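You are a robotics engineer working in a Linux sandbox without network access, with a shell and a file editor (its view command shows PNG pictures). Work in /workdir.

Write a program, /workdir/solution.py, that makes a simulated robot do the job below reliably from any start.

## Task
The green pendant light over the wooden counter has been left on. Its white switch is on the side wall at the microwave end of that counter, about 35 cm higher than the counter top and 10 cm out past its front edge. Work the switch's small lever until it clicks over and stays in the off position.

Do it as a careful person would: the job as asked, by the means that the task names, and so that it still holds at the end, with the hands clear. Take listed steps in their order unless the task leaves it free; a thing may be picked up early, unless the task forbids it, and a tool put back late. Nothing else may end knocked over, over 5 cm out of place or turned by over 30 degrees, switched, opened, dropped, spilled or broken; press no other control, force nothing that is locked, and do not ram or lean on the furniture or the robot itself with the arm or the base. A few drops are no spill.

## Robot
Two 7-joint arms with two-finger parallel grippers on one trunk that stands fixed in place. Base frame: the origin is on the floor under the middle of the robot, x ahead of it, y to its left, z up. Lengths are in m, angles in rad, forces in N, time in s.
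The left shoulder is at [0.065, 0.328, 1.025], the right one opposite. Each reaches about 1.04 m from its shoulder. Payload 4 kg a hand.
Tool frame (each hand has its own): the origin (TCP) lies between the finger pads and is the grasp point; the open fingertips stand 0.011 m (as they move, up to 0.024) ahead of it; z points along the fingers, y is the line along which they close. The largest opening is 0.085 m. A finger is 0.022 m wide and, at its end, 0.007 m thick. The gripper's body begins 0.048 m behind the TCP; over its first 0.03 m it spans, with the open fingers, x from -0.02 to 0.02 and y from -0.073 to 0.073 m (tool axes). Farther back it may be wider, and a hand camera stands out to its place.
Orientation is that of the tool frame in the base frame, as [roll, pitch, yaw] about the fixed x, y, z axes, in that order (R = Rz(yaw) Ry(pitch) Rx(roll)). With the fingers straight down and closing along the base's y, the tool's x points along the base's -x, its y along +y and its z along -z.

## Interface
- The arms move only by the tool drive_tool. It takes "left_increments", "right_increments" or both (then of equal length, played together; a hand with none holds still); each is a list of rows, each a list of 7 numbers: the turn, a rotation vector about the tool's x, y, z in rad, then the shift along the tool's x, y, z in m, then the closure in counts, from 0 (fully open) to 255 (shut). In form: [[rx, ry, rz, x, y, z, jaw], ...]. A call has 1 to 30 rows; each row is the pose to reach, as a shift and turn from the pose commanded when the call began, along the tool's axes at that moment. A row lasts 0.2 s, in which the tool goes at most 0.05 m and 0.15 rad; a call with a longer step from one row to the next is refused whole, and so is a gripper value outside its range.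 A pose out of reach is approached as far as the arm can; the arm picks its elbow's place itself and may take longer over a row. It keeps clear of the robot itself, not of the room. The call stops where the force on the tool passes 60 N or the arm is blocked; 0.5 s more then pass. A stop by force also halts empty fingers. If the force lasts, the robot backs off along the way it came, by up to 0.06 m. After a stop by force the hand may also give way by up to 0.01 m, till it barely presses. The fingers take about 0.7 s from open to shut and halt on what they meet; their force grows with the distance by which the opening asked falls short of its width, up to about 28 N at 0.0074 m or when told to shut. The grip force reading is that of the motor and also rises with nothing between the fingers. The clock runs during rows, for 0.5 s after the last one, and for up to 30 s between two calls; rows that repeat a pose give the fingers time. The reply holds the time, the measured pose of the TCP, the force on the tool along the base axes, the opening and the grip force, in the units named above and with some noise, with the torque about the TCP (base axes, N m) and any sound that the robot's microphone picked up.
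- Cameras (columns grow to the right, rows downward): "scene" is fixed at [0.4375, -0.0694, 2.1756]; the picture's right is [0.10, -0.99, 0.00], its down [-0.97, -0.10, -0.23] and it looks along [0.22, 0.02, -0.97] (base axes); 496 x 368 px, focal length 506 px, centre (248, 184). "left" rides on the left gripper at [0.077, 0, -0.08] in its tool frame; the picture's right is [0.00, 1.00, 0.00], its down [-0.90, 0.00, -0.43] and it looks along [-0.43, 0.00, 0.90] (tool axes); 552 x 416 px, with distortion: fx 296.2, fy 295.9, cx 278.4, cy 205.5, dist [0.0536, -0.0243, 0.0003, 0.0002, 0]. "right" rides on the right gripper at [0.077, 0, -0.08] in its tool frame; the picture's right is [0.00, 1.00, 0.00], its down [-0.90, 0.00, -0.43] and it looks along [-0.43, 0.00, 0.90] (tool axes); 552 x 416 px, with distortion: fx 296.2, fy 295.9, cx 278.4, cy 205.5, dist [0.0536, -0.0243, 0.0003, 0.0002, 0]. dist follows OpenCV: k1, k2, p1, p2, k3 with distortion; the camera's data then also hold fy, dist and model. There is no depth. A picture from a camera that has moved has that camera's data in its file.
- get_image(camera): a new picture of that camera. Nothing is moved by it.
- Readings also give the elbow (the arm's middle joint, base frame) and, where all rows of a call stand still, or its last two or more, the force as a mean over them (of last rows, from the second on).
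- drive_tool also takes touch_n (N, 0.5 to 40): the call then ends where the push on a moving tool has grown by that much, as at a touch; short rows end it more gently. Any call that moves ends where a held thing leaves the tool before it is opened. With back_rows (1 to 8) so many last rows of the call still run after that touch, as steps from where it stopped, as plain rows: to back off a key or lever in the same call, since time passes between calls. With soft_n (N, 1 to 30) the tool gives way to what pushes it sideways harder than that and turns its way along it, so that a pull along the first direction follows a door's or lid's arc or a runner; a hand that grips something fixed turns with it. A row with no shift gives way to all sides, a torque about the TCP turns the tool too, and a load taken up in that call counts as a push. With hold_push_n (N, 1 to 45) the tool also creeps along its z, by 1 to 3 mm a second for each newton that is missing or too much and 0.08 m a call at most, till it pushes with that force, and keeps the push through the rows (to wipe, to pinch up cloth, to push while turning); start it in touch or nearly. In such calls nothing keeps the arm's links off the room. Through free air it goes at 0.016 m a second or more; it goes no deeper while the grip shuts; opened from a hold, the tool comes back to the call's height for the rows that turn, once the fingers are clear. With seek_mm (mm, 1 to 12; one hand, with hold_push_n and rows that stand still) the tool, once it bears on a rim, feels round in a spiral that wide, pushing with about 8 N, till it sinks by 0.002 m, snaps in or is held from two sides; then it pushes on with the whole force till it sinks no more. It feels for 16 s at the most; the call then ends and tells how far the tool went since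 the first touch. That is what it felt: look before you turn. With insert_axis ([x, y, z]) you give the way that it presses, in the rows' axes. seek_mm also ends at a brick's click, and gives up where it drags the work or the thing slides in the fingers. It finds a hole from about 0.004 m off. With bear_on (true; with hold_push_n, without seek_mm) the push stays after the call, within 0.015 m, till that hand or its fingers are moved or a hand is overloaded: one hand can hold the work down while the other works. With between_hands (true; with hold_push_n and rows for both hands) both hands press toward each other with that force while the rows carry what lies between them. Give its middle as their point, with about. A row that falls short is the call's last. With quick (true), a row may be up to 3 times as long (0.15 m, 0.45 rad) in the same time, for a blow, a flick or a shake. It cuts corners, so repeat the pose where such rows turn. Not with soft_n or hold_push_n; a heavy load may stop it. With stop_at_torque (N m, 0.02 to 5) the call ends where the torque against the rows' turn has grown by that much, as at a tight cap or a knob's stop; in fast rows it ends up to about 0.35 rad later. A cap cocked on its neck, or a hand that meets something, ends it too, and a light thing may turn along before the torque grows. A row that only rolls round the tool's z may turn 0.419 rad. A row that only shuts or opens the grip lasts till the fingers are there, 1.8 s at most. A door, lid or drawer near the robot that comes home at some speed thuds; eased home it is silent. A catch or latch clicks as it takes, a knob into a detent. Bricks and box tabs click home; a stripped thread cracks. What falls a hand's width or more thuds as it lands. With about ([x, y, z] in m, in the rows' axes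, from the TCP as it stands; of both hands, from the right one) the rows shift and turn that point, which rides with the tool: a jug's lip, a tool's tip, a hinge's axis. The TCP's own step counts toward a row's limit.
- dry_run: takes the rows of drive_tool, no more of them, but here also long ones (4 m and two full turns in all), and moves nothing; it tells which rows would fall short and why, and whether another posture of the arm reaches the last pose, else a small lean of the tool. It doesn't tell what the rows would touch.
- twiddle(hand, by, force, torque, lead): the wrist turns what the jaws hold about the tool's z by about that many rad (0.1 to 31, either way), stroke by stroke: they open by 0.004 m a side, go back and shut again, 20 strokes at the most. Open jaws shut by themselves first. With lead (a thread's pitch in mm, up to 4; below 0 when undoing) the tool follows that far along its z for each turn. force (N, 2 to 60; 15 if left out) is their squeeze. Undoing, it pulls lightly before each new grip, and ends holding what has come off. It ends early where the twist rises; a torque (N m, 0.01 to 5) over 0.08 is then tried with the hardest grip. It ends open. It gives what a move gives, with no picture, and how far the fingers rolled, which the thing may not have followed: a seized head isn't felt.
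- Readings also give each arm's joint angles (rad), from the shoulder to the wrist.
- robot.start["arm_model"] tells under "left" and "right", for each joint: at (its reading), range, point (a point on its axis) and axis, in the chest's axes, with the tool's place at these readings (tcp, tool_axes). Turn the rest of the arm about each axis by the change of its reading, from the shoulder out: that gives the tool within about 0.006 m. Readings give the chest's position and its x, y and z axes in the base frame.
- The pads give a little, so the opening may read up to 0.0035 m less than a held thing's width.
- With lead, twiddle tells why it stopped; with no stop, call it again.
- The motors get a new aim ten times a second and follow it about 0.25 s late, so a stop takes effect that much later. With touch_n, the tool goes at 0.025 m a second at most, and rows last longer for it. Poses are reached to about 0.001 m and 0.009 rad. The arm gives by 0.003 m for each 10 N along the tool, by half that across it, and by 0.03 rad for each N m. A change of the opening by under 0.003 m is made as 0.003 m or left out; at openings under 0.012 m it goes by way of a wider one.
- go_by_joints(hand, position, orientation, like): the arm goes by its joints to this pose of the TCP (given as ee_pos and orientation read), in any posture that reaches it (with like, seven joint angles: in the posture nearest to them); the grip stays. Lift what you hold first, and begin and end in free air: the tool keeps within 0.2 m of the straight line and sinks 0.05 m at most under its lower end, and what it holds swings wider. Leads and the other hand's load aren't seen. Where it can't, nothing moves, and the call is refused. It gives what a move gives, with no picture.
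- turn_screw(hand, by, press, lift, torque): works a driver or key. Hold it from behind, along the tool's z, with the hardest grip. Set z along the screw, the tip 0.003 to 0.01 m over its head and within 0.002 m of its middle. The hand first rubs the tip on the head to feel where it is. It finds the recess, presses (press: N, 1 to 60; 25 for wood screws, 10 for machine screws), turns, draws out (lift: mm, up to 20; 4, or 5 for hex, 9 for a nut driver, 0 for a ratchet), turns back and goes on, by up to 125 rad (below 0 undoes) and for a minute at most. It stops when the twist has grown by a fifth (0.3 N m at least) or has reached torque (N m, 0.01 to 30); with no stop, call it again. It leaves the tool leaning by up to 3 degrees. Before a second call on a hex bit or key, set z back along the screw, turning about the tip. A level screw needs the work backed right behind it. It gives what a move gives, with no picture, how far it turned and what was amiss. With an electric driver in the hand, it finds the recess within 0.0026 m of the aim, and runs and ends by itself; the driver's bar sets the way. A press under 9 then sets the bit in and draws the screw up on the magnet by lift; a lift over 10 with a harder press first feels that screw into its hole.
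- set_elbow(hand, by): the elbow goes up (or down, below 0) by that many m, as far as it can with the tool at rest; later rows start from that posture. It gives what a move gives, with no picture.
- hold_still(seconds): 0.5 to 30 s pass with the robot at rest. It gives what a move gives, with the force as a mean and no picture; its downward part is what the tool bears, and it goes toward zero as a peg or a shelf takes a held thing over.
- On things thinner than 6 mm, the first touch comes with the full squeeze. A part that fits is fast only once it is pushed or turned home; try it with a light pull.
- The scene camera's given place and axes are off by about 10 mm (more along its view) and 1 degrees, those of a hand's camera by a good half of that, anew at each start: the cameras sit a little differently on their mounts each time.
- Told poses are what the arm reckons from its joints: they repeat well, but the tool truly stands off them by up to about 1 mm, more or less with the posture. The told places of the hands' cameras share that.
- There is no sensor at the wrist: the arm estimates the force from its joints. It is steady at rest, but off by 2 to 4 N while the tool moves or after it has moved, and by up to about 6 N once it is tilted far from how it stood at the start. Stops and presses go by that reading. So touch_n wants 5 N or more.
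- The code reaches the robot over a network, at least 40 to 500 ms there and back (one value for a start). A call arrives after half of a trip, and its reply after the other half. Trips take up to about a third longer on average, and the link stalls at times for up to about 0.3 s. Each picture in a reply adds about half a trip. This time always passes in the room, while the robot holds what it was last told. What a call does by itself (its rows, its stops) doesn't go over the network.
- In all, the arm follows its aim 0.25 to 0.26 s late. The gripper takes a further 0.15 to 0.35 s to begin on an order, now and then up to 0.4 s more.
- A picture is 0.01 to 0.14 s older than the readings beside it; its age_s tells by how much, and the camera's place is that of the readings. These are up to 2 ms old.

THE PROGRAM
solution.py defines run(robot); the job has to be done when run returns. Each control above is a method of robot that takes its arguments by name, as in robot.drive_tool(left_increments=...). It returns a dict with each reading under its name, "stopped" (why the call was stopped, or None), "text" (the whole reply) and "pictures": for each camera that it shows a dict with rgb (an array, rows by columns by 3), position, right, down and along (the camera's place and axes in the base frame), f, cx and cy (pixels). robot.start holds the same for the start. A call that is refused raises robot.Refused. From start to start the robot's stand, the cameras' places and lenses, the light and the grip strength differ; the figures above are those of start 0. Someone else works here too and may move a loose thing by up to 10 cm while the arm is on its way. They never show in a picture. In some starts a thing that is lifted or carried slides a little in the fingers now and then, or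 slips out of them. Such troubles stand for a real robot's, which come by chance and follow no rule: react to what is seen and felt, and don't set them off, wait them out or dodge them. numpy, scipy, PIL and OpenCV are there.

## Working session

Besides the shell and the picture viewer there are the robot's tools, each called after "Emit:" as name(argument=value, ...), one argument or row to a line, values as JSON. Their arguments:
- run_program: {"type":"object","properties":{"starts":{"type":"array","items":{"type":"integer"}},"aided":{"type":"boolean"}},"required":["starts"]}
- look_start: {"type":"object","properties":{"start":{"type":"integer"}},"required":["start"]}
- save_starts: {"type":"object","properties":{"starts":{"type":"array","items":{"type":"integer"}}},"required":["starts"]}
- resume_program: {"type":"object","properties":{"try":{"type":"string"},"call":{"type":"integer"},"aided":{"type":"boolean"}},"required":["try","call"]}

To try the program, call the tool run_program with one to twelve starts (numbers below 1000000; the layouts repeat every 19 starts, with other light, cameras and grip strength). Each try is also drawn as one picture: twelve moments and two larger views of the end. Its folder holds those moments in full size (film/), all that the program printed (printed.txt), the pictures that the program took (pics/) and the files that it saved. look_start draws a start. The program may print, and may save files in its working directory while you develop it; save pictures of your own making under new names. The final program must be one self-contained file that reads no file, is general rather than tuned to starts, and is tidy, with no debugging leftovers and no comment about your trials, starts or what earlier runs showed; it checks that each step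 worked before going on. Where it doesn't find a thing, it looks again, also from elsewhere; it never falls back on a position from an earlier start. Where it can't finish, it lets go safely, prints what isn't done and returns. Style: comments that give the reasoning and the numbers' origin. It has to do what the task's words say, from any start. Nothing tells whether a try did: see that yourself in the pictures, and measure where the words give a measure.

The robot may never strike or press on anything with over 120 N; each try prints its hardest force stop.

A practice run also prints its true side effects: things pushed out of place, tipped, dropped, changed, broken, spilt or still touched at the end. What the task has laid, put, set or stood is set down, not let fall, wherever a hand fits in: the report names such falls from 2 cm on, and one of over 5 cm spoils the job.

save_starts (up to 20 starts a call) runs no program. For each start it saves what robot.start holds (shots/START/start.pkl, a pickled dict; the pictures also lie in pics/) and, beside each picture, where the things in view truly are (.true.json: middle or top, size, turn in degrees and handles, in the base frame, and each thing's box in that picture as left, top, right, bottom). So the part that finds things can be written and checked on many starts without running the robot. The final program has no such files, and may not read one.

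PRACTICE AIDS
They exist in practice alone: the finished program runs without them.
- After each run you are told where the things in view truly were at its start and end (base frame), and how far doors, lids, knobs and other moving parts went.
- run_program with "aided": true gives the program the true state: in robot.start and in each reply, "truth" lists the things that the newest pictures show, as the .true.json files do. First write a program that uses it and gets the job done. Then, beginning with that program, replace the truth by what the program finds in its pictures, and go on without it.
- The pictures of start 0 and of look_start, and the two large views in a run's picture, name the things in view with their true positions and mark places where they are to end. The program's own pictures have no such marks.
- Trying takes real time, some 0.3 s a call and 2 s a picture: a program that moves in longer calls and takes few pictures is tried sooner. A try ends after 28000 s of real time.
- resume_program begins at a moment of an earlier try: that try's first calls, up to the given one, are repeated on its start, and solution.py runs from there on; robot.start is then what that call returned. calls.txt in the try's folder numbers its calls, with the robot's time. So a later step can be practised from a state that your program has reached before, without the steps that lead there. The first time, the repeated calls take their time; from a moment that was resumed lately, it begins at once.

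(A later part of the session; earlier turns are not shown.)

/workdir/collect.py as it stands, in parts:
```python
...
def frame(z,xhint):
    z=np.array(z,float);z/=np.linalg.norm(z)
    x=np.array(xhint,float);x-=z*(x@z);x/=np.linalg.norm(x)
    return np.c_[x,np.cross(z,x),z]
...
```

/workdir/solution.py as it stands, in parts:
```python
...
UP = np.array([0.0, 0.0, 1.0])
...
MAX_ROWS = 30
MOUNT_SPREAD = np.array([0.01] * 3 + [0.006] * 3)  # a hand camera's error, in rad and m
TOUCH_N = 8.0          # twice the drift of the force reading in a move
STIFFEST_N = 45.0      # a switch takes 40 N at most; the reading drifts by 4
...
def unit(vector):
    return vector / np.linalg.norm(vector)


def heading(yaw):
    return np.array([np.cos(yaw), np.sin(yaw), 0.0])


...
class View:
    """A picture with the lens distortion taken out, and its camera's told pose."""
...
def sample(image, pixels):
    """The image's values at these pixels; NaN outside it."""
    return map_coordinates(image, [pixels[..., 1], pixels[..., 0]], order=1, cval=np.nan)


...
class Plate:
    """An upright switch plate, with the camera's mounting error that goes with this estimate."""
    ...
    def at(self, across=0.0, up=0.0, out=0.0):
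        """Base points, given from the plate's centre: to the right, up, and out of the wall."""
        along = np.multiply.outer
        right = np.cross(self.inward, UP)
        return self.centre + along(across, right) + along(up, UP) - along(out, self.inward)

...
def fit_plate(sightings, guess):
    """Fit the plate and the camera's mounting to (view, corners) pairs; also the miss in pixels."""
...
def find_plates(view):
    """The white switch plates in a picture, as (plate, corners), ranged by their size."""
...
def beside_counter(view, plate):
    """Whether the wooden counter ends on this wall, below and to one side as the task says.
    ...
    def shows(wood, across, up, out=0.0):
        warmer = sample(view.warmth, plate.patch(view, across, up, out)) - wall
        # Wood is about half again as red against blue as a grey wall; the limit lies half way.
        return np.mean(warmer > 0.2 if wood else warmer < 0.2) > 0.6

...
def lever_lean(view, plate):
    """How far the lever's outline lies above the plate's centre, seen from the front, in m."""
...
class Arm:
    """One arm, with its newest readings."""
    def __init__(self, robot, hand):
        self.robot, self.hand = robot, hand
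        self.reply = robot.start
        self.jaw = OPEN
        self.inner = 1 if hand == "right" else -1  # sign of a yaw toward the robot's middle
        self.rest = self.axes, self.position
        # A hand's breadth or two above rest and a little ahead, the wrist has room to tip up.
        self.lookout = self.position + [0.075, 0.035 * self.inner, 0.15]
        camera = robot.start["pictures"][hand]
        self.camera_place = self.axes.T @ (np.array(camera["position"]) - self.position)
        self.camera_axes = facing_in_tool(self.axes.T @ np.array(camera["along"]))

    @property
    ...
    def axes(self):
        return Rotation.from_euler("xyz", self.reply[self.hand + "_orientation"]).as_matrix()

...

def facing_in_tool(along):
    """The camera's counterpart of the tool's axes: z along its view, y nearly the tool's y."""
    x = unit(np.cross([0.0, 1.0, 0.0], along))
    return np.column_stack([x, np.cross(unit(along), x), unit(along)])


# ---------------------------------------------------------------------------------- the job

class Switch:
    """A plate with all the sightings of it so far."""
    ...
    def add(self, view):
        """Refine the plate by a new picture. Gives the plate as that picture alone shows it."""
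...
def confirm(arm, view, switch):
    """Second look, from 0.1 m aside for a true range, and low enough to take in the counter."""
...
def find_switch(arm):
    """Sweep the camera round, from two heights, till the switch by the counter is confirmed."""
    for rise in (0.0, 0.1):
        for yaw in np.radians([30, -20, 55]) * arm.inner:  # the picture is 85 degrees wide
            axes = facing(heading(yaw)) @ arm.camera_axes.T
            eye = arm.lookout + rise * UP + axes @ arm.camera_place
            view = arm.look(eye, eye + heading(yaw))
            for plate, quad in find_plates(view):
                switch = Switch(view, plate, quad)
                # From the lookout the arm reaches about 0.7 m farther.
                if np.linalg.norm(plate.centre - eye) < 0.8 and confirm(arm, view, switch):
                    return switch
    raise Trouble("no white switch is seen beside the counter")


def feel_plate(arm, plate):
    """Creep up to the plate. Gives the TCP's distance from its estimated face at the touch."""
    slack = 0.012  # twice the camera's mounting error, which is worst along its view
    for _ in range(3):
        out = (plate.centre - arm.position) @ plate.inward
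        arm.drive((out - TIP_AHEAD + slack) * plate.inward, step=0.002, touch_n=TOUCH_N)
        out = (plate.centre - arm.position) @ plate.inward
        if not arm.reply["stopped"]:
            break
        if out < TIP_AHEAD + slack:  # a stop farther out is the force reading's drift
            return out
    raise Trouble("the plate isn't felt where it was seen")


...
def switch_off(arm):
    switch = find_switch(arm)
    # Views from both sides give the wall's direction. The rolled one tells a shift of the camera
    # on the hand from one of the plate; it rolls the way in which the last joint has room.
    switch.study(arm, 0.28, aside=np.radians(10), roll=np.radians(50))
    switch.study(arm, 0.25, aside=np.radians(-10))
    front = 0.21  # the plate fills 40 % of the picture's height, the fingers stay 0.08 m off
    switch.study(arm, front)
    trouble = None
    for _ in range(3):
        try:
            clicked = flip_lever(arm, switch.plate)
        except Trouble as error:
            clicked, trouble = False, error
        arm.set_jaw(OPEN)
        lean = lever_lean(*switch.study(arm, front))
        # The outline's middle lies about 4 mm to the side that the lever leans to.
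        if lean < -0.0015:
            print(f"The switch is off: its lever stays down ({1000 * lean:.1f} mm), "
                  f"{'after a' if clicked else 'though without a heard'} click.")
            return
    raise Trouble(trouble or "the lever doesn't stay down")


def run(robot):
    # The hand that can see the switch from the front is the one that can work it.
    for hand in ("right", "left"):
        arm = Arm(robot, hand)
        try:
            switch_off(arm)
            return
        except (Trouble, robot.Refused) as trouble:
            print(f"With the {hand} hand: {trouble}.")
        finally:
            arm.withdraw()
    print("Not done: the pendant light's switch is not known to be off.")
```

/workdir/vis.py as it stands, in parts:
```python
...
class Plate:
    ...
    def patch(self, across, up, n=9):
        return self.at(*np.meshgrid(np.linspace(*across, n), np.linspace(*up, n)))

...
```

```bash
cd /workdir; cat > replay.py <<'EOF'
import sys,glob,json,re
from PIL import Image
import solution as S
from solution import *
np.set_printoptions(precision=1,suppress=True,linewidth=170)
a=heading(np.pi/4); rt=np.cross(a,UP)
PIV=np.array([[.785,.007,1.25],[.7143,.007,1.25],[.7496,.0424,1.25]])
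def load(d):
    out=[]
    for f in sorted(glob.glob(d+'/pics/*right.json'))[1:]:
        p=json.load(open(f)); p['rgb']=np.array(Image.open(f[:-4]+'png').convert('RGB')); out.append(p)
    return out
def go(pics):
    V=[View(p) for p in pics]
    c=find_plates(V[0])
    if not c: return 'nofind',None
    sw=Switch(V[0],*c[0])
    if sw.add(V[1]) is None: return 'noctx',None
    if not beside_counter(V[1],sw.plate): return 'nocounter',None
    for k,v in enumerate(V[2:5]):
        s=sw.add(v)
        if s is None: return 'nomid%d'%k,None
    pl=sw.plate; _,miss=fit_plate(sw.sightings,pl); l0=lever_lean(V[4],s)
    s=sw.add(V[5])
    if s is None: return 'nolast',None
    P=PIV[np.argmin(np.linalg.norm(PIV-pl.centre,axis=1))]; e=pl.centre-P
    return 'ok',dict(e=np.array([e@rt,e[2],e@a+.0038])*1e3,yaw=np.degrees(pl.yaw),miss=miss,size=pl.size*1e3,mount=pl.mount*1e3,lean=np.array([l0,lever_lean(V[5],s)])*1e3)
if __name__=='__main__':
  for d in sorted(sum([glob.glob(g) for g in sys.argv[1:]],[])):
    pics=load(d); st,r=go(pics)
    print(d[5:],len(pics),st,' '.join(f'{k} {np.round(v,2)}' for k,v in (r or {}).items()))
EOF
python3 replay.py 'runs/006*'
```

```text
006_start20 6 ok e [-0.8 -1.   1.4] yaw 45.11 miss 0.32 size [ 72.7 118.3] mount [-4.4 14.4  5.8  1.7 -2.6 20.3] lean [ 5.  -4.9]
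006_start21 6 ok e [-1.8  0.3  3.8] yaw 45.61 miss 0.37 size [ 73.1 118.7] mount [  5.9  -2.2  -3.9  -0.5  -8.9 -17.9] lean [ 5.4 -5. ]
006_start22 6 ok e [-0.3 -0.3  1. ] yaw 44.32 miss 0.28 size [ 72.6 118. ] mount [-12.5  -7.1   0.6  -0.9   3.8  -3.3] lean [ 5.2 -5.3]
```

```bash
cd /workdir; python3 - <<'EOF'
s=open('solution.py').read()
def rep(a,b):
    global s
    assert s.count(a)==1,a
    s=s.replace(a,b)
rep('''MOUNT_SPREAD = np.array([0.01] * 3 + [0.006] * 3)  # a hand camera's error, in rad and m
''','''# A hand camera is off by about 0.6 degrees and 6 mm, and by more along its view.
MOUNT_SPREAD = np.array([0.01, 0.01, 0.01, 0.006, 0.006, 0.012])
''')
rep('''        camera = robot.start["pictures"][hand]
        self.camera_place = self.axes.T @ (np.array(camera["position"]) - self.position)
        self.camera_axes = facing_in_tool(self.axes.T @ np.array(camera["along"]))
''','''        # The camera in the tool frame. Its axes are named like the tool's: z is its line of
        # sight, y the picture's right.
        view = View(robot.start["pictures"][hand])
        right, down, along = view.axes.T
        self.camera_place = self.axes.T @ (view.eye - self.position)
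        self.camera_axes = self.axes.T @ np.column_stack([-down, right, along])
''')
a=s.index('def facing_in_tool'); b=s.index('# ---------------------------------------------------------------------------------- the job')
s=s[:a]+s[b:]
rep('''                # From the lookout the arm reaches about 0.7 m farther.
                if np.linalg.norm(plate.centre - eye) < 0.8 and confirm(arm, view, switch):
                    return switch
''','''                sight = plate.centre - view.eye
                # The arm reaches about 0.8 m beyond the camera. To a plate seen within 60 degrees
                # of head-on, the straight way keeps clear of its wall.
                workable = np.linalg.norm(sight) < 0.8 and unit(sight) @ plate.inward > 0.5
                if workable and confirm(arm, view, switch):
                    return switch
''')
rep("slack = 0.012  # twice the camera's mounting error, which is worst along its view","slack = MOUNT_SPREAD[5]  # the range is what the views tell least well")
rep('''        # The outline's middle lies about 4 mm to the side that the lever leans to.
        if lean < -0.0015:''','''        # The outline reaches 13 mm to the side that the lever leans to and 3 mm to the other, so
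        # its middle is 5 mm off. Half of that is asked for.
        if lean < -0.0025:''')
open('solution.py','w').write(s)
EOF
python3 replay.py 'runs/006*'
cat > stress.py <<'EOF'
from replay import *
import collections,pickle
rng=np.random.default_rng(int(sys.argv[1]))
sets=[load(d) for d in sorted(glob.glob('runs/006*'))]
for f in sorted(glob.glob('runs/005*/data.pkl')):
    if 'start6' in f: continue
    D=pickle.load(open(f,'rb')); sets.append([D[k]['pic'] for k in ['search','context','mid0','mid1','front_on','front_off']])
C=collections.Counter(); E=[]
for it in range(50):
    pics=sets[it%len(sets)]
    blur=rng.uniform(0.01,1.3); noise=rng.uniform(0,6); gain=np.exp(rng.uniform(-.6,.2)); cast=np.exp(rng.normal(0,.05,3)); gam=rng.uniform(.8,1.2)
    q=[]
    for p in pics:
        im=cv2.GaussianBlur(p['rgb'].astype(np.float32),(0,0),blur)
        im=255*(im/255)**gam*gain*cast+rng.normal(0,noise,im.shape)
        q.append(dict(p,rgb=np.clip(im,0,255).astype(np.uint8)))
    st,r=go(q); C[st]+=1
    if r: E.append(np.r_[r['e'],r['lean']])
    else: print(it%len(sets),st,'blur %.1f noise %.1f gain %.2f gam %.2f'%(blur,noise,gain,gam),'wall',np.median(q[0]['rgb'][150:250,300:400]))
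print(C); print(np.percentile(E,[0,50,100],axis=0))
EOF
export OMP_NUM_THREADS=1; (python3 stress.py 1 > s1.txt 2>&1 &  python3 stress.py 2 > s2.txt 2>&1; wait); cat s1.txt s2.txt
```

```text
006_start20 6 ok e [-0.8 -0.8  1.9] yaw 45.14 miss 0.32 size [ 72.6 118.1] mount [-5.2 14.9  5.8  1.6 -2.6 21.1] lean [ 5.  -4.9]
006_start21 6 ok e [-1.8 -0.1  3.1] yaw 45.59 miss 0.36 size [ 73.3 119. ] mount [  6.8  -2.8  -3.9  -0.4  -8.9 -19.2] lean [ 5.4 -5. ]
006_start22 6 ok e [-0.3 -0.3  0.9] yaw 44.32 miss 0.28 size [ 72.6 118. ] mount [-12.4  -7.2   0.6  -0.9   3.8  -3.5] lean [ 5.2 -5.3]
4 nocounter blur 0.6 noise 2.4 gain 0.64 gam 0.81 wall 143.0
5 nomid0 blur 0.5 noise 4.7 gain 1.19 gam 1.02 wall 237.0
Counter({'ok': 48, 'nocounter': 1, 'nomid0': 1})
[[-2.2 -1.9  0.   4.3 -5.8]
 [-0.9 -0.4  1.4  5.1 -5.3]
 [ 0.2  0.7  4.7  6.2 -4.7]]
3 nocounter blur 1.0 noise 2.7 gain 0.61 gam 0.82 wall 116.0
5 nocounter blur 0.9 noise 3.5 gain 0.63 gam 0.80 wall 133.0
Counter({'ok': 48, 'nocounter': 2})
[[-2.1 -1.   0.3  4.6 -5.9]
 [-1.  -0.4  1.5  5.1 -5.3]
 [ 0.2  0.6  3.9  5.9 -4.7]]
```

```bash
cd /workdir; cat > t5.py <<'EOF'
from replay import *
import pickle
np.set_printoptions(precision=2,suppress=True,linewidth=170)
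sets=[load(d) for d in sorted(glob.glob('runs/006*'))]
for f in sorted(glob.glob('runs/005*/data.pkl')):
    D=pickle.load(open(f,'rb')); sets.append([D[k]['pic'] for k in ['search','context','mid0','mid1','front_on','front_off']])
for pics in sets:
    V=[View(p) for p in pics[:2]]; sw=Switch(V[0],*find_plates(V[0])[0]); sw.add(V[1]); v=V[1]; p=sw.plate
    wall=np.nanmedian(sample(v.warmth,p.patch(v,(-.04,.04),(-.15,-.08))))
    f=lambda *a,**k: np.nanpercentile(sample(v.warmth,p.patch(v,*a,**k))-wall,[5,40,60,95])
    print(f((.15,.23),(-.35,-.35),out=.07),f((.15,.23),(-.3,-.23)),f((-.04,.04),(-.41,-.35)),'sat',np.array([(q['rgb'].min(2)>=250).mean() for q in pics]))
EOF
python3 t5.py
```

```text
[0.23 0.26 0.28 0.33] [-0.    0.    0.01  0.01] [-0.03 -0.02 -0.01 -0.01] sat [0. 0. 0. 0. 0. 0.]
[0.24 0.26 0.29 0.34] [-0.01 -0.    0.    0.01] [-0.03 -0.02 -0.02 -0.01] sat [0. 0. 0. 0. 0. 0.]
[0.23 0.26 0.28 0.34] [-0.    0.    0.    0.01] [-0.03 -0.02 -0.02 -0.01] sat [0. 0. 0. 0. 0. 0.]
[0.24 0.26 0.28 0.34] [-0.01  0.    0.    0.01] [-0.03 -0.03 -0.03 -0.02] sat [0. 0. 0. 0. 0. 0.]
[0.24 0.25 0.28 0.34] [-0.01 -0.   -0.    0.  ] [-0.04 -0.04 -0.03 -0.02] sat [0.05 0.   0.   0.01 0.01 0.1 ]
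[0.24 0.26 0.29 0.34] [-0.    0.01  0.01  0.01] [-0.04 -0.03 -0.03 -0.02] sat [0.   0.   0.03 0.   0.   0.  ]
[0.24 0.26 0.28 0.34] [-0.01 -0.   -0.    0.  ] [-0.04 -0.03 -0.03 -0.02] sat [0. 0. 0. 0. 0. 0.]
[0.23 0.25 0.28 0.34] [-0.01 -0.01 -0.    0.  ] [-0.04 -0.03 -0.03 -0.01] sat [0. 0. 0. 0. 0. 0.]
[0.24 0.26 0.29 0.34] [-0.01 -0.    0.    0.01] [-0.03 -0.02 -0.02 -0.01] sat [0. 0. 0. 0. 0. 0.]
[0.24 0.25 0.28 0.33] [-0.01 -0.    0.    0.01] [-0.03 -0.03 -0.02 -0.02] sat [0. 0. 0. 0. 0. 0.]
[0.24 0.26 0.28 0.34] [-0.01  0.    0.    0.01] [-0.03 -0.03 -0.02 -0.01] sat [0. 0. 0. 0. 0. 0.]
```

```bash
cd /workdir; python3 - <<'EOF'
s=open('solution.py').read()
def rep(a,b):
    global s
    assert s.count(a)==1,a
    s=s.replace(a,b)
rep('''        # Wood is about half again as red against blue as a grey wall; the limit lies half way.
        return np.mean(warmer > 0.2 if wood else warmer < 0.2) > 0.6''','''        # Pale wood has about 30 % more red to its blue than a grey wall; the limit lies half way.
        return np.mean(warmer > 0.13 if wood else warmer < 0.13) > 0.6''')
rep('''    # The hand that can see the switch from the front is the one that can work it.
    for hand in ("right", "left"):''','''    # The hand that can see the switch from the front is the one that can work it. Beginning
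    # again does no harm, since a downward stroke can't switch the light back on.
    for hand in ("right", "left") * 2:''')
open('solution.py','w').write(s)
open('good.py','w').write(s)
open('solution.py','w').write(s+'''

_find, _flip, _look = find_plates, flip_lever, Arm.look
N = dict(look=0, flip=0)
def look(self, eye, target, roll=0.0):
    v = _look(self, eye, target, roll); N['look'] += 1
    v.blank = self.hand == 'right' and N['look'] <= 14
    print(N['look'], self.hand, 'eye off %.3f' % np.linalg.norm(v.eye - eye), 'aim %.0f' % np.degrees(np.arccos(min(1, unit(target - eye) @ v.axes[:, 2]))), [p.centre.round(2).tolist() for p, _ in _find(v)], 'blank' * v.blank)
    return v
Arm.look = look
def find_plates(view):
    return [] if view.blank else _find(view)
def flip_lever(arm, plate):
    N['flip'] += 1
    if N['flip'] == 1:
        plate = Plate(plate.at(across=0.022), plate.yaw, plate.size, plate.mount)
    c = _flip(arm, plate); print('flip', c)
    return c
''')
EOF
export OMP_NUM_THREADS=1; (python3 - <<'EOF'
import sys; sys.argv=['x','2']
import good; sys.modules['solution']=good
exec(open('stress.py').read())
EOF
)
```

```text
Counter({'ok': 50})
[[-2.1 -1.   0.3  4.6 -5.9]
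 [-1.  -0.4  1.5  5.1 -5.3]
 [ 0.2  0.6  3.9  5.9 -4.7]]
```

Emit:
run_program(
  starts=[9,11,12],
  aided=true,
)

```text
start 9: the program ran to its end; ended at 132 s after 82 calls; force stops 0; side effects: none; picture: runs/008_start9/film.png
truly, at the start (base frame, m): pendant light switch middle [0.778, 0.0, 1.255], turned to 25.0 degrees (shut -25.0, open 25.0); washer program dial middle [0.368, -0.579, 0.785], turned to 0.0 degrees (shut 0.0, open 315.0); detergent drawer middle [0.556, -0.488, 0.773], slid to 0.0 (shut 0.0, open 0.15)
truly, at the end (base frame, m): pendant light switch middle [0.778, 0.0, 1.245], turned to -24.9 degrees (shut -25.0, open 25.0); closet light switch middle [0.76, 0.291, 1.185], turned to -25.0 degrees (shut -25.0, open 25.0); washer program dial middle [0.368, -0.579, 0.785], turned to 0.0 degrees (shut 0.0, open 315.0); detergent drawer middle [0.556, -0.488, 0.773], slid to 0.0 (shut 0.0, open 0.15)
truly, parts that move: pendant light switch turns from -25 (shut) to 25 (open) degrees: 25 at the start, -24.9 to 25 on the way, -24.9 at the end; washer program dial turns from 0 (shut) to 315 (open) degrees: 0 at the start, 0 to 0 on the way, 0 at the end; detergent drawer slides from 0 (shut) to 150 (open) mm: 0 at the start, 0 to 0 on the way, 0 at the end; microwave time dial turns from 0 (shut) to 300 (open) degrees: 0 at the start, 0 to 0 on the way, 0 at the end; closet light switch turns from -25 (shut) to 25 (open) degrees: -25 at the start, -25 to -25 on the way, -25 at the end; microwave door turns from 0 (shut) to 92 (open) degrees: 0 at the start, 0 to 0 on the way, 0 at the end
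1 right eye off 0.002 aim 1 [[0.77, -0.0, 1.25]] blank
2 right eye off 0.000 aim 0 [] blank
3 right eye off 0.003 aim 1 [[0.77, -0.0, 1.25]] blank
4 right eye off 0.002 aim 0 [[0.76, -0.0, 1.25]] blank
5 right eye off 0.001 aim 0 [] blank
6 right eye off 0.002 aim 0 [[0.77, -0.0, 1.25]] blank
With the right hand: no white switch is seen beside the counter.
7 left eye off 0.001 aim 0 [] 
8 left eye off 0.002 aim 0 [] 
9 left eye off 0.002 aim 0 [] 
10 left eye off 0.002 aim 0 [] 
11 left eye off 0.001 aim 1 [] 
12 left eye off 0.002 aim 0 [] 
With the left hand: no white switch is seen beside the counter.
13 right eye off 0.002 aim 0 [[0.77, -0.0, 1.25]] blank
14 right eye off 0.001 aim 0 [] blank
15 right eye off 0.001 aim 0 [[0.77, -0.0, 1.25]] 
16 right eye off 0.002 aim 0 [[0.77, 0.0, 1.25]] 
17 right eye off 0.002 aim 1 [[0.78, -0.0, 1.25]] 
18 right eye off 0.002 aim 0 [[0.78, 0.0, 1.25]] 
19 right eye off 0.002 aim 0 [[0.78, 0.0, 1.25]] 
flip False
20 right eye off 0.002 aim 0 [[0.78, 0.0, 1.25]] 
flip True
21 right eye off 0.002 aim 0 [[0.78, 0.0, 1.25]] 
The switch is off: its lever stays down (-5.5 mm), after a click.

start 11: the program ran to its end; ended at 165 s after 82 calls; force stops 0; side effects: none; picture: runs/008_start11/film.png
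truly, at the start (base frame, m): pendant light switch middle [0.742, 0.035, 1.255], turned to 25.0 degrees (shut -25.0, open 25.0); closet light switch middle [0.724, 0.326, 1.185], turned to -25.0 degrees (shut -25.0, open 25.0); detergent drawer middle [0.521, -0.452, 0.773], slid to 0.0 (shut 0.0, open 0.15); washer program dial middle [0.332, -0.543, 0.785], turned to 0.0 degrees (shut 0.0, open 315.0); microwave power dial middle [0.709, -0.573, 1.026], turned to 120.0 degrees (shut 0.0, open 120.0); microwave start button middle [0.697, -0.595, 0.964], slid to -0.0 (shut 0.0, open 0.002)
truly, at the end (base frame, m): pendant light switch middle [0.742, 0.035, 1.245], turned to -24.9 degrees (shut -25.0, open 25.0); closet light switch middle [0.724, 0.326, 1.185], turned to -25.0 degrees (shut -25.0, open 25.0); detergent drawer middle [0.521, -0.452, 0.773], slid to 0.0 (shut 0.0, open 0.15); washer program dial middle [0.332, -0.543, 0.785], turned to 0.0 degrees (shut 0.0, open 315.0); microwave time dial middle [0.708, -0.572, 1.136], turned to 0.0 degrees (shut 0.0, open 300.0); microwave power dial middle [0.709, -0.573, 1.026], turned to 120.0 degrees (shut 0.0, open 120.0); microwave start button middle [0.697, -0.595, 0.964], slid to -0.0 (shut 0.0, open 0.002)
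truly, parts that move: pendant light switch turns from -25 (shut) to 25 (open) degrees: 25 at the start, -24.9 to 25 on the way, -24.9 at the end; closet light switch turns from -25 (shut) to 25 (open) degrees: -25 at the start, -25 to -25 on the way, -25 at the end; detergent drawer slides from 0 (shut) to 150 (open) mm: 0 at the start, 0 to 0 on the way, 0 at the end; washer program dial turns from 0 (shut) to 315 (open) degrees: 0 at the start, 0 to 0 on the way, 0 at the end; microwave power dial turns from 0 (shut) to 120 (open) degrees: 120 at the start, 120 to 120 on the way, 120 at the end; microwave start button slides from 0 (shut) to 2 (open) mm: -0 at the start, -0 to -0 on the way, -0 at the end; microwave time dial turns from 0 (shut) to 300 (open) degrees: 0 at the start, 0 to 0 on the way, 0 at the end; microwave door turns from 0 (shut) to 92 (open) degrees: 0 at the start, 0 to 0 on the way, 0 at the end
1 right eye off 0.002 aim 1 [[0.72, 0.02, 1.25]] blank
2 right eye off 0.001 aim 0 [] blank
3 right eye off 0.002 aim 0 [[0.72, 0.02, 1.25]] blank
4 right eye off 0.002 aim 0 [[0.72, 0.03, 1.25]] blank
5 right eye off 0.002 aim 1 [] blank
6 right eye off 0.001 aim 0 [[0.72, 0.02, 1.25]] blank
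With the right hand: no white switch is seen beside the counter.
7 left eye off 0.002 aim 0 [] 
8 left eye off 0.001 aim 0 [] 
9 left eye off 0.001 aim 1 [] 
10 left eye off 0.003 aim 0 [] 
11 left eye off 0.001 aim 0 [[1.03, 1.16, 1.09]] 
12 left eye off 0.002 aim 0 [] 
With the left hand: no white switch is seen beside the counter.
13 right eye off 0.002 aim 0 [[0.72, 0.03, 1.25]] blank
14 right eye off 0.001 aim 0 [] blank
15 right eye off 0.001 aim 0 [[0.73, 0.02, 1.25]] 
16 right eye off 0.001 aim 0 [[0.72, 0.03, 1.25]] 
17 right eye off 0.001 aim 0 [[0.73, 0.03, 1.25]] 
18 right eye off 0.002 aim 0 [[0.73, 0.03, 1.24]] 
19 right eye off 0.001 aim 0 [[0.73, 0.03, 1.25]] 
flip False
20 right eye off 0.001 aim 0 [[0.73, 0.03, 1.24]] 
flip True
21 right eye off 0.001 aim 0 [[0.73, 0.03, 1.25]] 
The switch is off: its lever stays down (-5.3 mm), after a click.

start 12: the program ran to its end; ended at 134 s after 82 calls; force stops 0; side effects: none; picture: runs/008_start12/film.png
truly, at the start (base frame, m): pendant light switch middle [0.707, 0.0, 1.255], turned to 25.0 degrees (shut -25.0, open 25.0); detergent drawer middle [0.485, -0.488, 0.773], slid to 0.0 (shut 0.0, open 0.15); microwave power dial middle [0.673, -0.608, 1.026], turned to 120.0 degrees (shut 0.0, open 120.0); washer program dial middle [0.297, -0.579, 0.785], turned to 0.0 degrees (shut 0.0, open 315.0); microwave start button middle [0.662, -0.631, 0.964], slid to -0.0 (shut 0.0, open 0.002); microwave stop button middle [0.696, -0.597, 0.964], slid to -0.0 (shut 0.0, open 0.002)
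truly, at the end (base frame, m): pendant light switch middle [0.707, 0.0, 1.245], turned to -24.9 degrees (shut -25.0, open 25.0); closet light switch middle [0.689, 0.291, 1.185], turned to -25.0 degrees (shut -25.0, open 25.0); detergent drawer middle [0.485, -0.488, 0.773], slid to 0.0 (shut 0.0, open 0.15); microwave time dial middle [0.673, -0.608, 1.136], turned to 0.0 degrees (shut 0.0, open 300.0); microwave power dial middle [0.673, -0.608, 1.026], turned to 120.0 degrees (shut 0.0, open 120.0); washer program dial middle [0.297, -0.579, 0.785], turned to 0.0 degrees (shut 0.0, open 315.0); microwave start button middle [0.662, -0.631, 0.964], slid to -0.0 (shut 0.0, open 0.002); microwave stop button middle [0.696, -0.597, 0.964], slid to -0.0 (shut 0.0, open 0.002)
truly, parts that move: pendant light switch turns from -25 (shut) to 25 (open) degrees: 25 at the start, -24.9 to 25 on the way, -24.9 at the end; detergent drawer slides from 0 (shut) to 150 (open) mm: 0 at the start, 0 to 0 on the way, 0 at the end; microwave power dial turns from 0 (shut) to 120 (open) degrees: 120 at the start, 120 to 120 on the way, 120 at the end; washer program dial turns from 0 (shut) to 315 (open) degrees: 0 at the start, 0 to 0 on the way, 0 at the end; microwave start button slides from 0 (shut) to 2 (open) mm: -0 at the start, -0 to -0 on the way, -0 at the end; microwave stop button slides from 0 (shut) to 2 (open) mm: -0 at the start, -0 to -0 on the way, -0 at the end; microwave time dial turns from 0 (shut) to 300 (open) degrees: 0 at the start, 0 to 0 on the way, 0 at the end; closet light switch turns from -25 (shut) to 25 (open) degrees: -25 at the start, -25 to -25 on the way, -25 at the end
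1 right eye off 0.002 aim 0 [[0.69, 0.0, 1.24]] blank
2 right eye off 0.001 aim 0 [] blank
3 right eye off 0.001 aim 0 [[0.69, -0.0, 1.24]] blank
4 right eye off 0.001 aim 0 [[0.69, -0.0, 1.25]] blank
5 right eye off 0.001 aim 1 [] blank
6 right eye off 0.001 aim 0 [[0.69, -0.0, 1.25]] blank
With the right hand: no white switch is seen beside the counter.
7 left eye off 0.002 aim 0 [] 
8 left eye off 0.002 aim 0 [] 
9 left eye off 0.002 aim 0 [] 
10 left eye off 0.002 aim 0 [] 
11 left eye off 0.001 aim 0 [] 
12 left eye off 0.001 aim 0 [] 
With the left hand: no white switch is seen beside the counter.
13 right eye off 0.001 aim 0 [[0.69, 0.0, 1.25]] blank
14 right eye off 0.001 aim 0 [] blank
15 right eye off 0.002 aim 0 [[0.68, -0.01, 1.24]] 
16 right eye off 0.001 aim 0 [[0.69, 0.0, 1.25]] 
17 right eye off 0.001 aim 1 [[0.7, -0.0, 1.25]] 
18 right eye off 0.002 aim 0 [[0.69, 0.01, 1.25]] 
19 right eye off 0.000 aim 0 [[0.7, 0.0, 1.24]] 
flip False
20 right eye off 0.001 aim 0 [[0.7, 0.0, 1.25]] 
flip True
21 right eye off 0.001 aim 1 [[0.7, 0.0, 1.24]] 
The switch is off: its lever stays down (-4.5 mm), after a click.
```

```bash
cd /workdir; cp good.py solution.py; grep -n -i -E "truth|open\(|pickle|dbg|start [0-9]|trial" solution.py; awk 'length>100' solution.py; python3 -m pyflakes solution.py 2>&1 | head; sed -n '275,500p' solution.py
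```

```text
python3.13: No module named pyflakes
# ---------------------------------------------------------------------------------- moving

class Arm:
    """One arm, with its newest readings."""

    def __init__(self, robot, hand):
        self.robot, self.hand = robot, hand
        self.reply = robot.start
        self.jaw = OPEN
        self.inner = 1 if hand == "right" else -1  # sign of a yaw toward the robot's middle
        self.rest = self.axes, self.position
        # A hand's breadth or two above rest and a little ahead, the wrist has room to tip up.
        self.lookout = self.position + [0.075, 0.035 * self.inner, 0.15]
        # The camera in the tool frame. Its axes are named like the tool's: z is its line of
        # sight, y the picture's right.
        view = View(robot.start["pictures"][hand])
        right, down, along = view.axes.T
        self.camera_place = self.axes.T @ (view.eye - self.position)
        self.camera_axes = self.axes.T @ np.column_stack([-down, right, along])

    @property
    def position(self):
        return np.array(self.reply[self.hand + "_ee_pos"], float)

    @property
    def axes(self):
        return Rotation.from_euler("xyz", self.reply[self.hand + "_orientation"]).as_matrix()

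    @property
    def force(self):
        return np.array(self.reply[self.hand + "_wrist_force"], float)

    def drive(self, shift=np.zeros(3), turn=np.zeros(3), step=0.03, settle=0, **options):
        """One call: a straight shift (base axes) and a turn (tool axes), in even rows."""
        goal = np.r_[turn, self.axes.T @ shift]
        count = np.ceil(max(np.linalg.norm(shift) / step, np.linalg.norm(turn) / 0.12, 1))
        count = int(min(count, MAX_ROWS - settle))
        rows = [[*(goal * k / count).tolist(), self.jaw] for k in range(1, count + 1)]
        rows += rows[-1:] * settle
        self.reply = self.robot.drive_tool(**{self.hand + "_increments": rows}, **options)

    def move(self, axes, position, step=0.03):
        """Go through free air and come to rest. Tells whether the pose was reached."""
        for _ in range(2):  # the second pass takes up what the arm had given under load
            turn = Rotation.from_matrix(self.axes.T @ axes).as_rotvec()
            self.drive(position - self.position, turn, step, settle=2)
            if self.reply["stopped"]:
                raise Trouble("a move was stopped: " + self.reply["stopped"])
            askew = Rotation.from_matrix(self.axes.T @ axes).magnitude()
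            # Poses are good to about 0.001 m and 0.009 rad; allow a few times that.
            if np.linalg.norm(position - self.position) < 0.0025 and askew < 0.03:
                return True
        return False

    def reach(self, axes, position, step=0.03):
        if not self.move(axes, position, step):
            raise Trouble("the arm doesn't reach the pose it needs")

    def set_jaw(self, jaw):
        self.jaw = jaw
        self.drive(settle=4)  # the fingers take about 1 s, with their delay
        width = self.reply[self.hand + "_width"]
        if (width < 0.005) != (jaw == SHUT):
            raise Trouble("the fingers didn't follow")

    def look(self, eye, target, roll=0.0):
        """A picture from eye toward target. One from a little short of there is as good."""
        rolled = Rotation.from_euler("z", roll * self.inner).as_matrix()
        axes = facing(target - eye) @ rolled @ self.camera_axes.T
        self.move(axes, eye - axes @ self.camera_place)
        return View(self.robot.get_image(camera=self.hand)["pictures"][self.hand])

    def withdraw(self):
        """Back to rest by way of the lookout, as the hand came."""
        try:
            self.move(self.axes, self.lookout)
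            self.jaw = OPEN
            self.move(*self.rest)
        except (Trouble, self.robot.Refused) as trouble:
            print(f"The {self.hand} hand stays short of its rest: {trouble}")


# ---------------------------------------------------------------------------------- the job

class Switch:
    """A plate with all the sightings of it so far."""

    def __init__(self, view, plate, quad):
        self.plate = plate
        self.sightings = [(view, quad)]

    def add(self, view):
        """Refine the plate by a new picture. Gives the plate as that picture alone shows it."""
        for seen, quad in find_plates(view):
            # Ranging by size is good to a tenth, which is 0.07 m at arm's length.
            if np.linalg.norm(seen.centre - self.plate.centre) < 0.07:
                plate, miss = fit_plate(self.sightings + [(view, quad)], self.plate)
                if miss < 1.2:  # pixels
                    self.plate = plate
                    self.sightings.append((view, quad))
                    return seen
        return None

    def study(self, arm, distance, aside=0.0, roll=0.0):
        """Look from the plate's own height; if it isn't seen, again from farther off."""
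        for back in (0.0, 0.03, 0.06):
            centre = self.plate.centre
            eye = centre - (distance + back) * heading(self.plate.yaw + aside * arm.inner)
            # Aiming a little high keeps the plate away from the fingers in the picture.
            view = arm.look(eye, centre + 0.025 * UP, roll)
            seen = self.add(view)
            if seen is not None:
                return view, seen
        raise Trouble("the switch can't be made out from close by")


def confirm(arm, view, switch):
    """Second look, from 0.1 m aside for a true range, and low enough to take in the counter."""
    aside = arm.inner * unit(np.cross(UP, switch.plate.centre - view.eye))
    for shift in (0.1 * aside + 0.03 * UP, 0.05 * aside + 0.08 * UP):
        second = arm.look(view.eye + shift, switch.plate.centre - 0.4 * ABOVE_COUNTER * UP)
        if switch.add(second) is not None and beside_counter(second, switch.plate):
            return True
    return False


def find_switch(arm):
    """Sweep the camera round, from two heights, till the switch by the counter is confirmed."""
    for rise in (0.0, 0.1):
        for yaw in np.radians([30, -20, 55]) * arm.inner:  # the picture is 85 degrees wide
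            axes = facing(heading(yaw)) @ arm.camera_axes.T
            eye = arm.lookout + rise * UP + axes @ arm.camera_place
            view = arm.look(eye, eye + heading(yaw))
            for plate, quad in find_plates(view):
                switch = Switch(view, plate, quad)
                sight = plate.centre - view.eye
                # The arm reaches about 0.8 m beyond the camera. To a plate seen within 60 degrees
                # of head-on, the straight way keeps clear of its wall.
                workable = np.linalg.norm(sight) < 0.8 and unit(sight) @ plate.inward > 0.5
                if workable and confirm(arm, view, switch):
                    return switch
    raise Trouble("no white switch is seen beside the counter")


def feel_plate(arm, plate):
    """Creep up to the plate. Gives the TCP's distance from its estimated face at the touch."""
    slack = MOUNT_SPREAD[5]  # the range is what the views tell least well
    for _ in range(3):
        out = (plate.centre - arm.position) @ plate.inward
        arm.drive((out - TIP_AHEAD + slack) * plate.inward, step=0.002, touch_n=TOUCH_N)
        out = (plate.centre - arm.position) @ plate.inward
        if not arm.reply["stopped"]:
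            break
        if out < TIP_AHEAD + slack:  # a stop farther out is the force reading's drift
            return out
    raise Trouble("the plate isn't felt where it was seen")


def stroke_down(arm, plate):
    """Lower the fingertips in short steps till the lever clicks. Tells whether it did."""
    unloaded = arm.force[2]
    for _ in range(30):  # 0.06 m: the stroke, and what the arm gives under a stiff lever
        arm.drive(-0.002 * UP)
        if "click" in arm.reply["text"]:
            return True
        lower_edge = (arm.position - plate.centre) @ UP - FINGER_HALF
        # With the fingers' edge down at the pivot's height the lever is over its dead centre,
        # and whatever still resists is its end stop. Lower yet, they have missed it.
        limit = STIFFEST_N if lower_edge > 0.001 else 1.5 * TOUCH_N
        if arm.reply["stopped"] or arm.force[2] - unloaded > limit or lower_edge < -0.008:
            break
    return False


def flip_lever(arm, plate):
    """Feel for the plate, stroke the lever down and leave straight out of the wall."""
    axes = facing(plate.inward)
    over_screw = SCREW_UP + 0.003 + FINGER_HALF  # the fingertips land on the plate's flat face
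    over_lever = LEVER_RISE + 0.005 + FINGER_HALF
    clear = TIP_AHEAD + 0.03  # twice as far out as the lever stands
    arm.set_jaw(SHUT)
    arm.reach(axes, plate.at(up=over_screw, out=clear), step=0.02)
    try:
        out = feel_plate(arm, plate) + STAND_OFF
        arm.reach(axes, plate.at(up=over_screw, out=out))
        arm.reach(axes, plate.at(up=over_lever, out=out), step=0.005)
        return stroke_down(arm, plate)
    finally:
        arm.drive(-0.04 * plate.inward, step=0.01)


def switch_off(arm):
    switch = find_switch(arm)
    # Views from both sides give the wall's direction. The rolled one tells a shift of the camera
    # on the hand from one of the plate; it rolls the way in which the last joint has room.
    switch.study(arm, 0.28, aside=np.radians(10), roll=np.radians(50))
    switch.study(arm, 0.25, aside=np.radians(-10))
    front = 0.21  # the plate fills 40 % of the picture's height, the fingers stay 0.08 m off
    switch.study(arm, front)
    trouble = None
    for _ in range(3):
        try:
            clicked = flip_lever(arm, switch.plate)
        except Trouble as error:
            clicked, trouble = False, error
        arm.set_jaw(OPEN)
        lean = lever_lean(*switch.study(arm, front))
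        # The outline reaches 13 mm to the side that the lever leans to and 3 mm to the other, so
        # its middle is 5 mm off. Half of that is asked for.
        if lean < -0.0025:
            print(f"The switch is off: its lever stays down ({1000 * lean:.1f} mm), "
                  f"{'after a' if clicked else 'though without a heard'} click.")
            return
    raise Trouble(trouble or "the lever doesn't stay down")


def run(robot):
    # The hand that can see the switch from the front is the one that can work it. Beginning
    # again does no harm, since a downward stroke can't switch the light back on.
    for hand in ("right", "left") * 2:
        arm = Arm(robot, hand)
        try:
            switch_off(arm)
            return
        except (Trouble, robot.Refused) as trouble:
            print(f"With the {hand} hand: {trouble}.")
```

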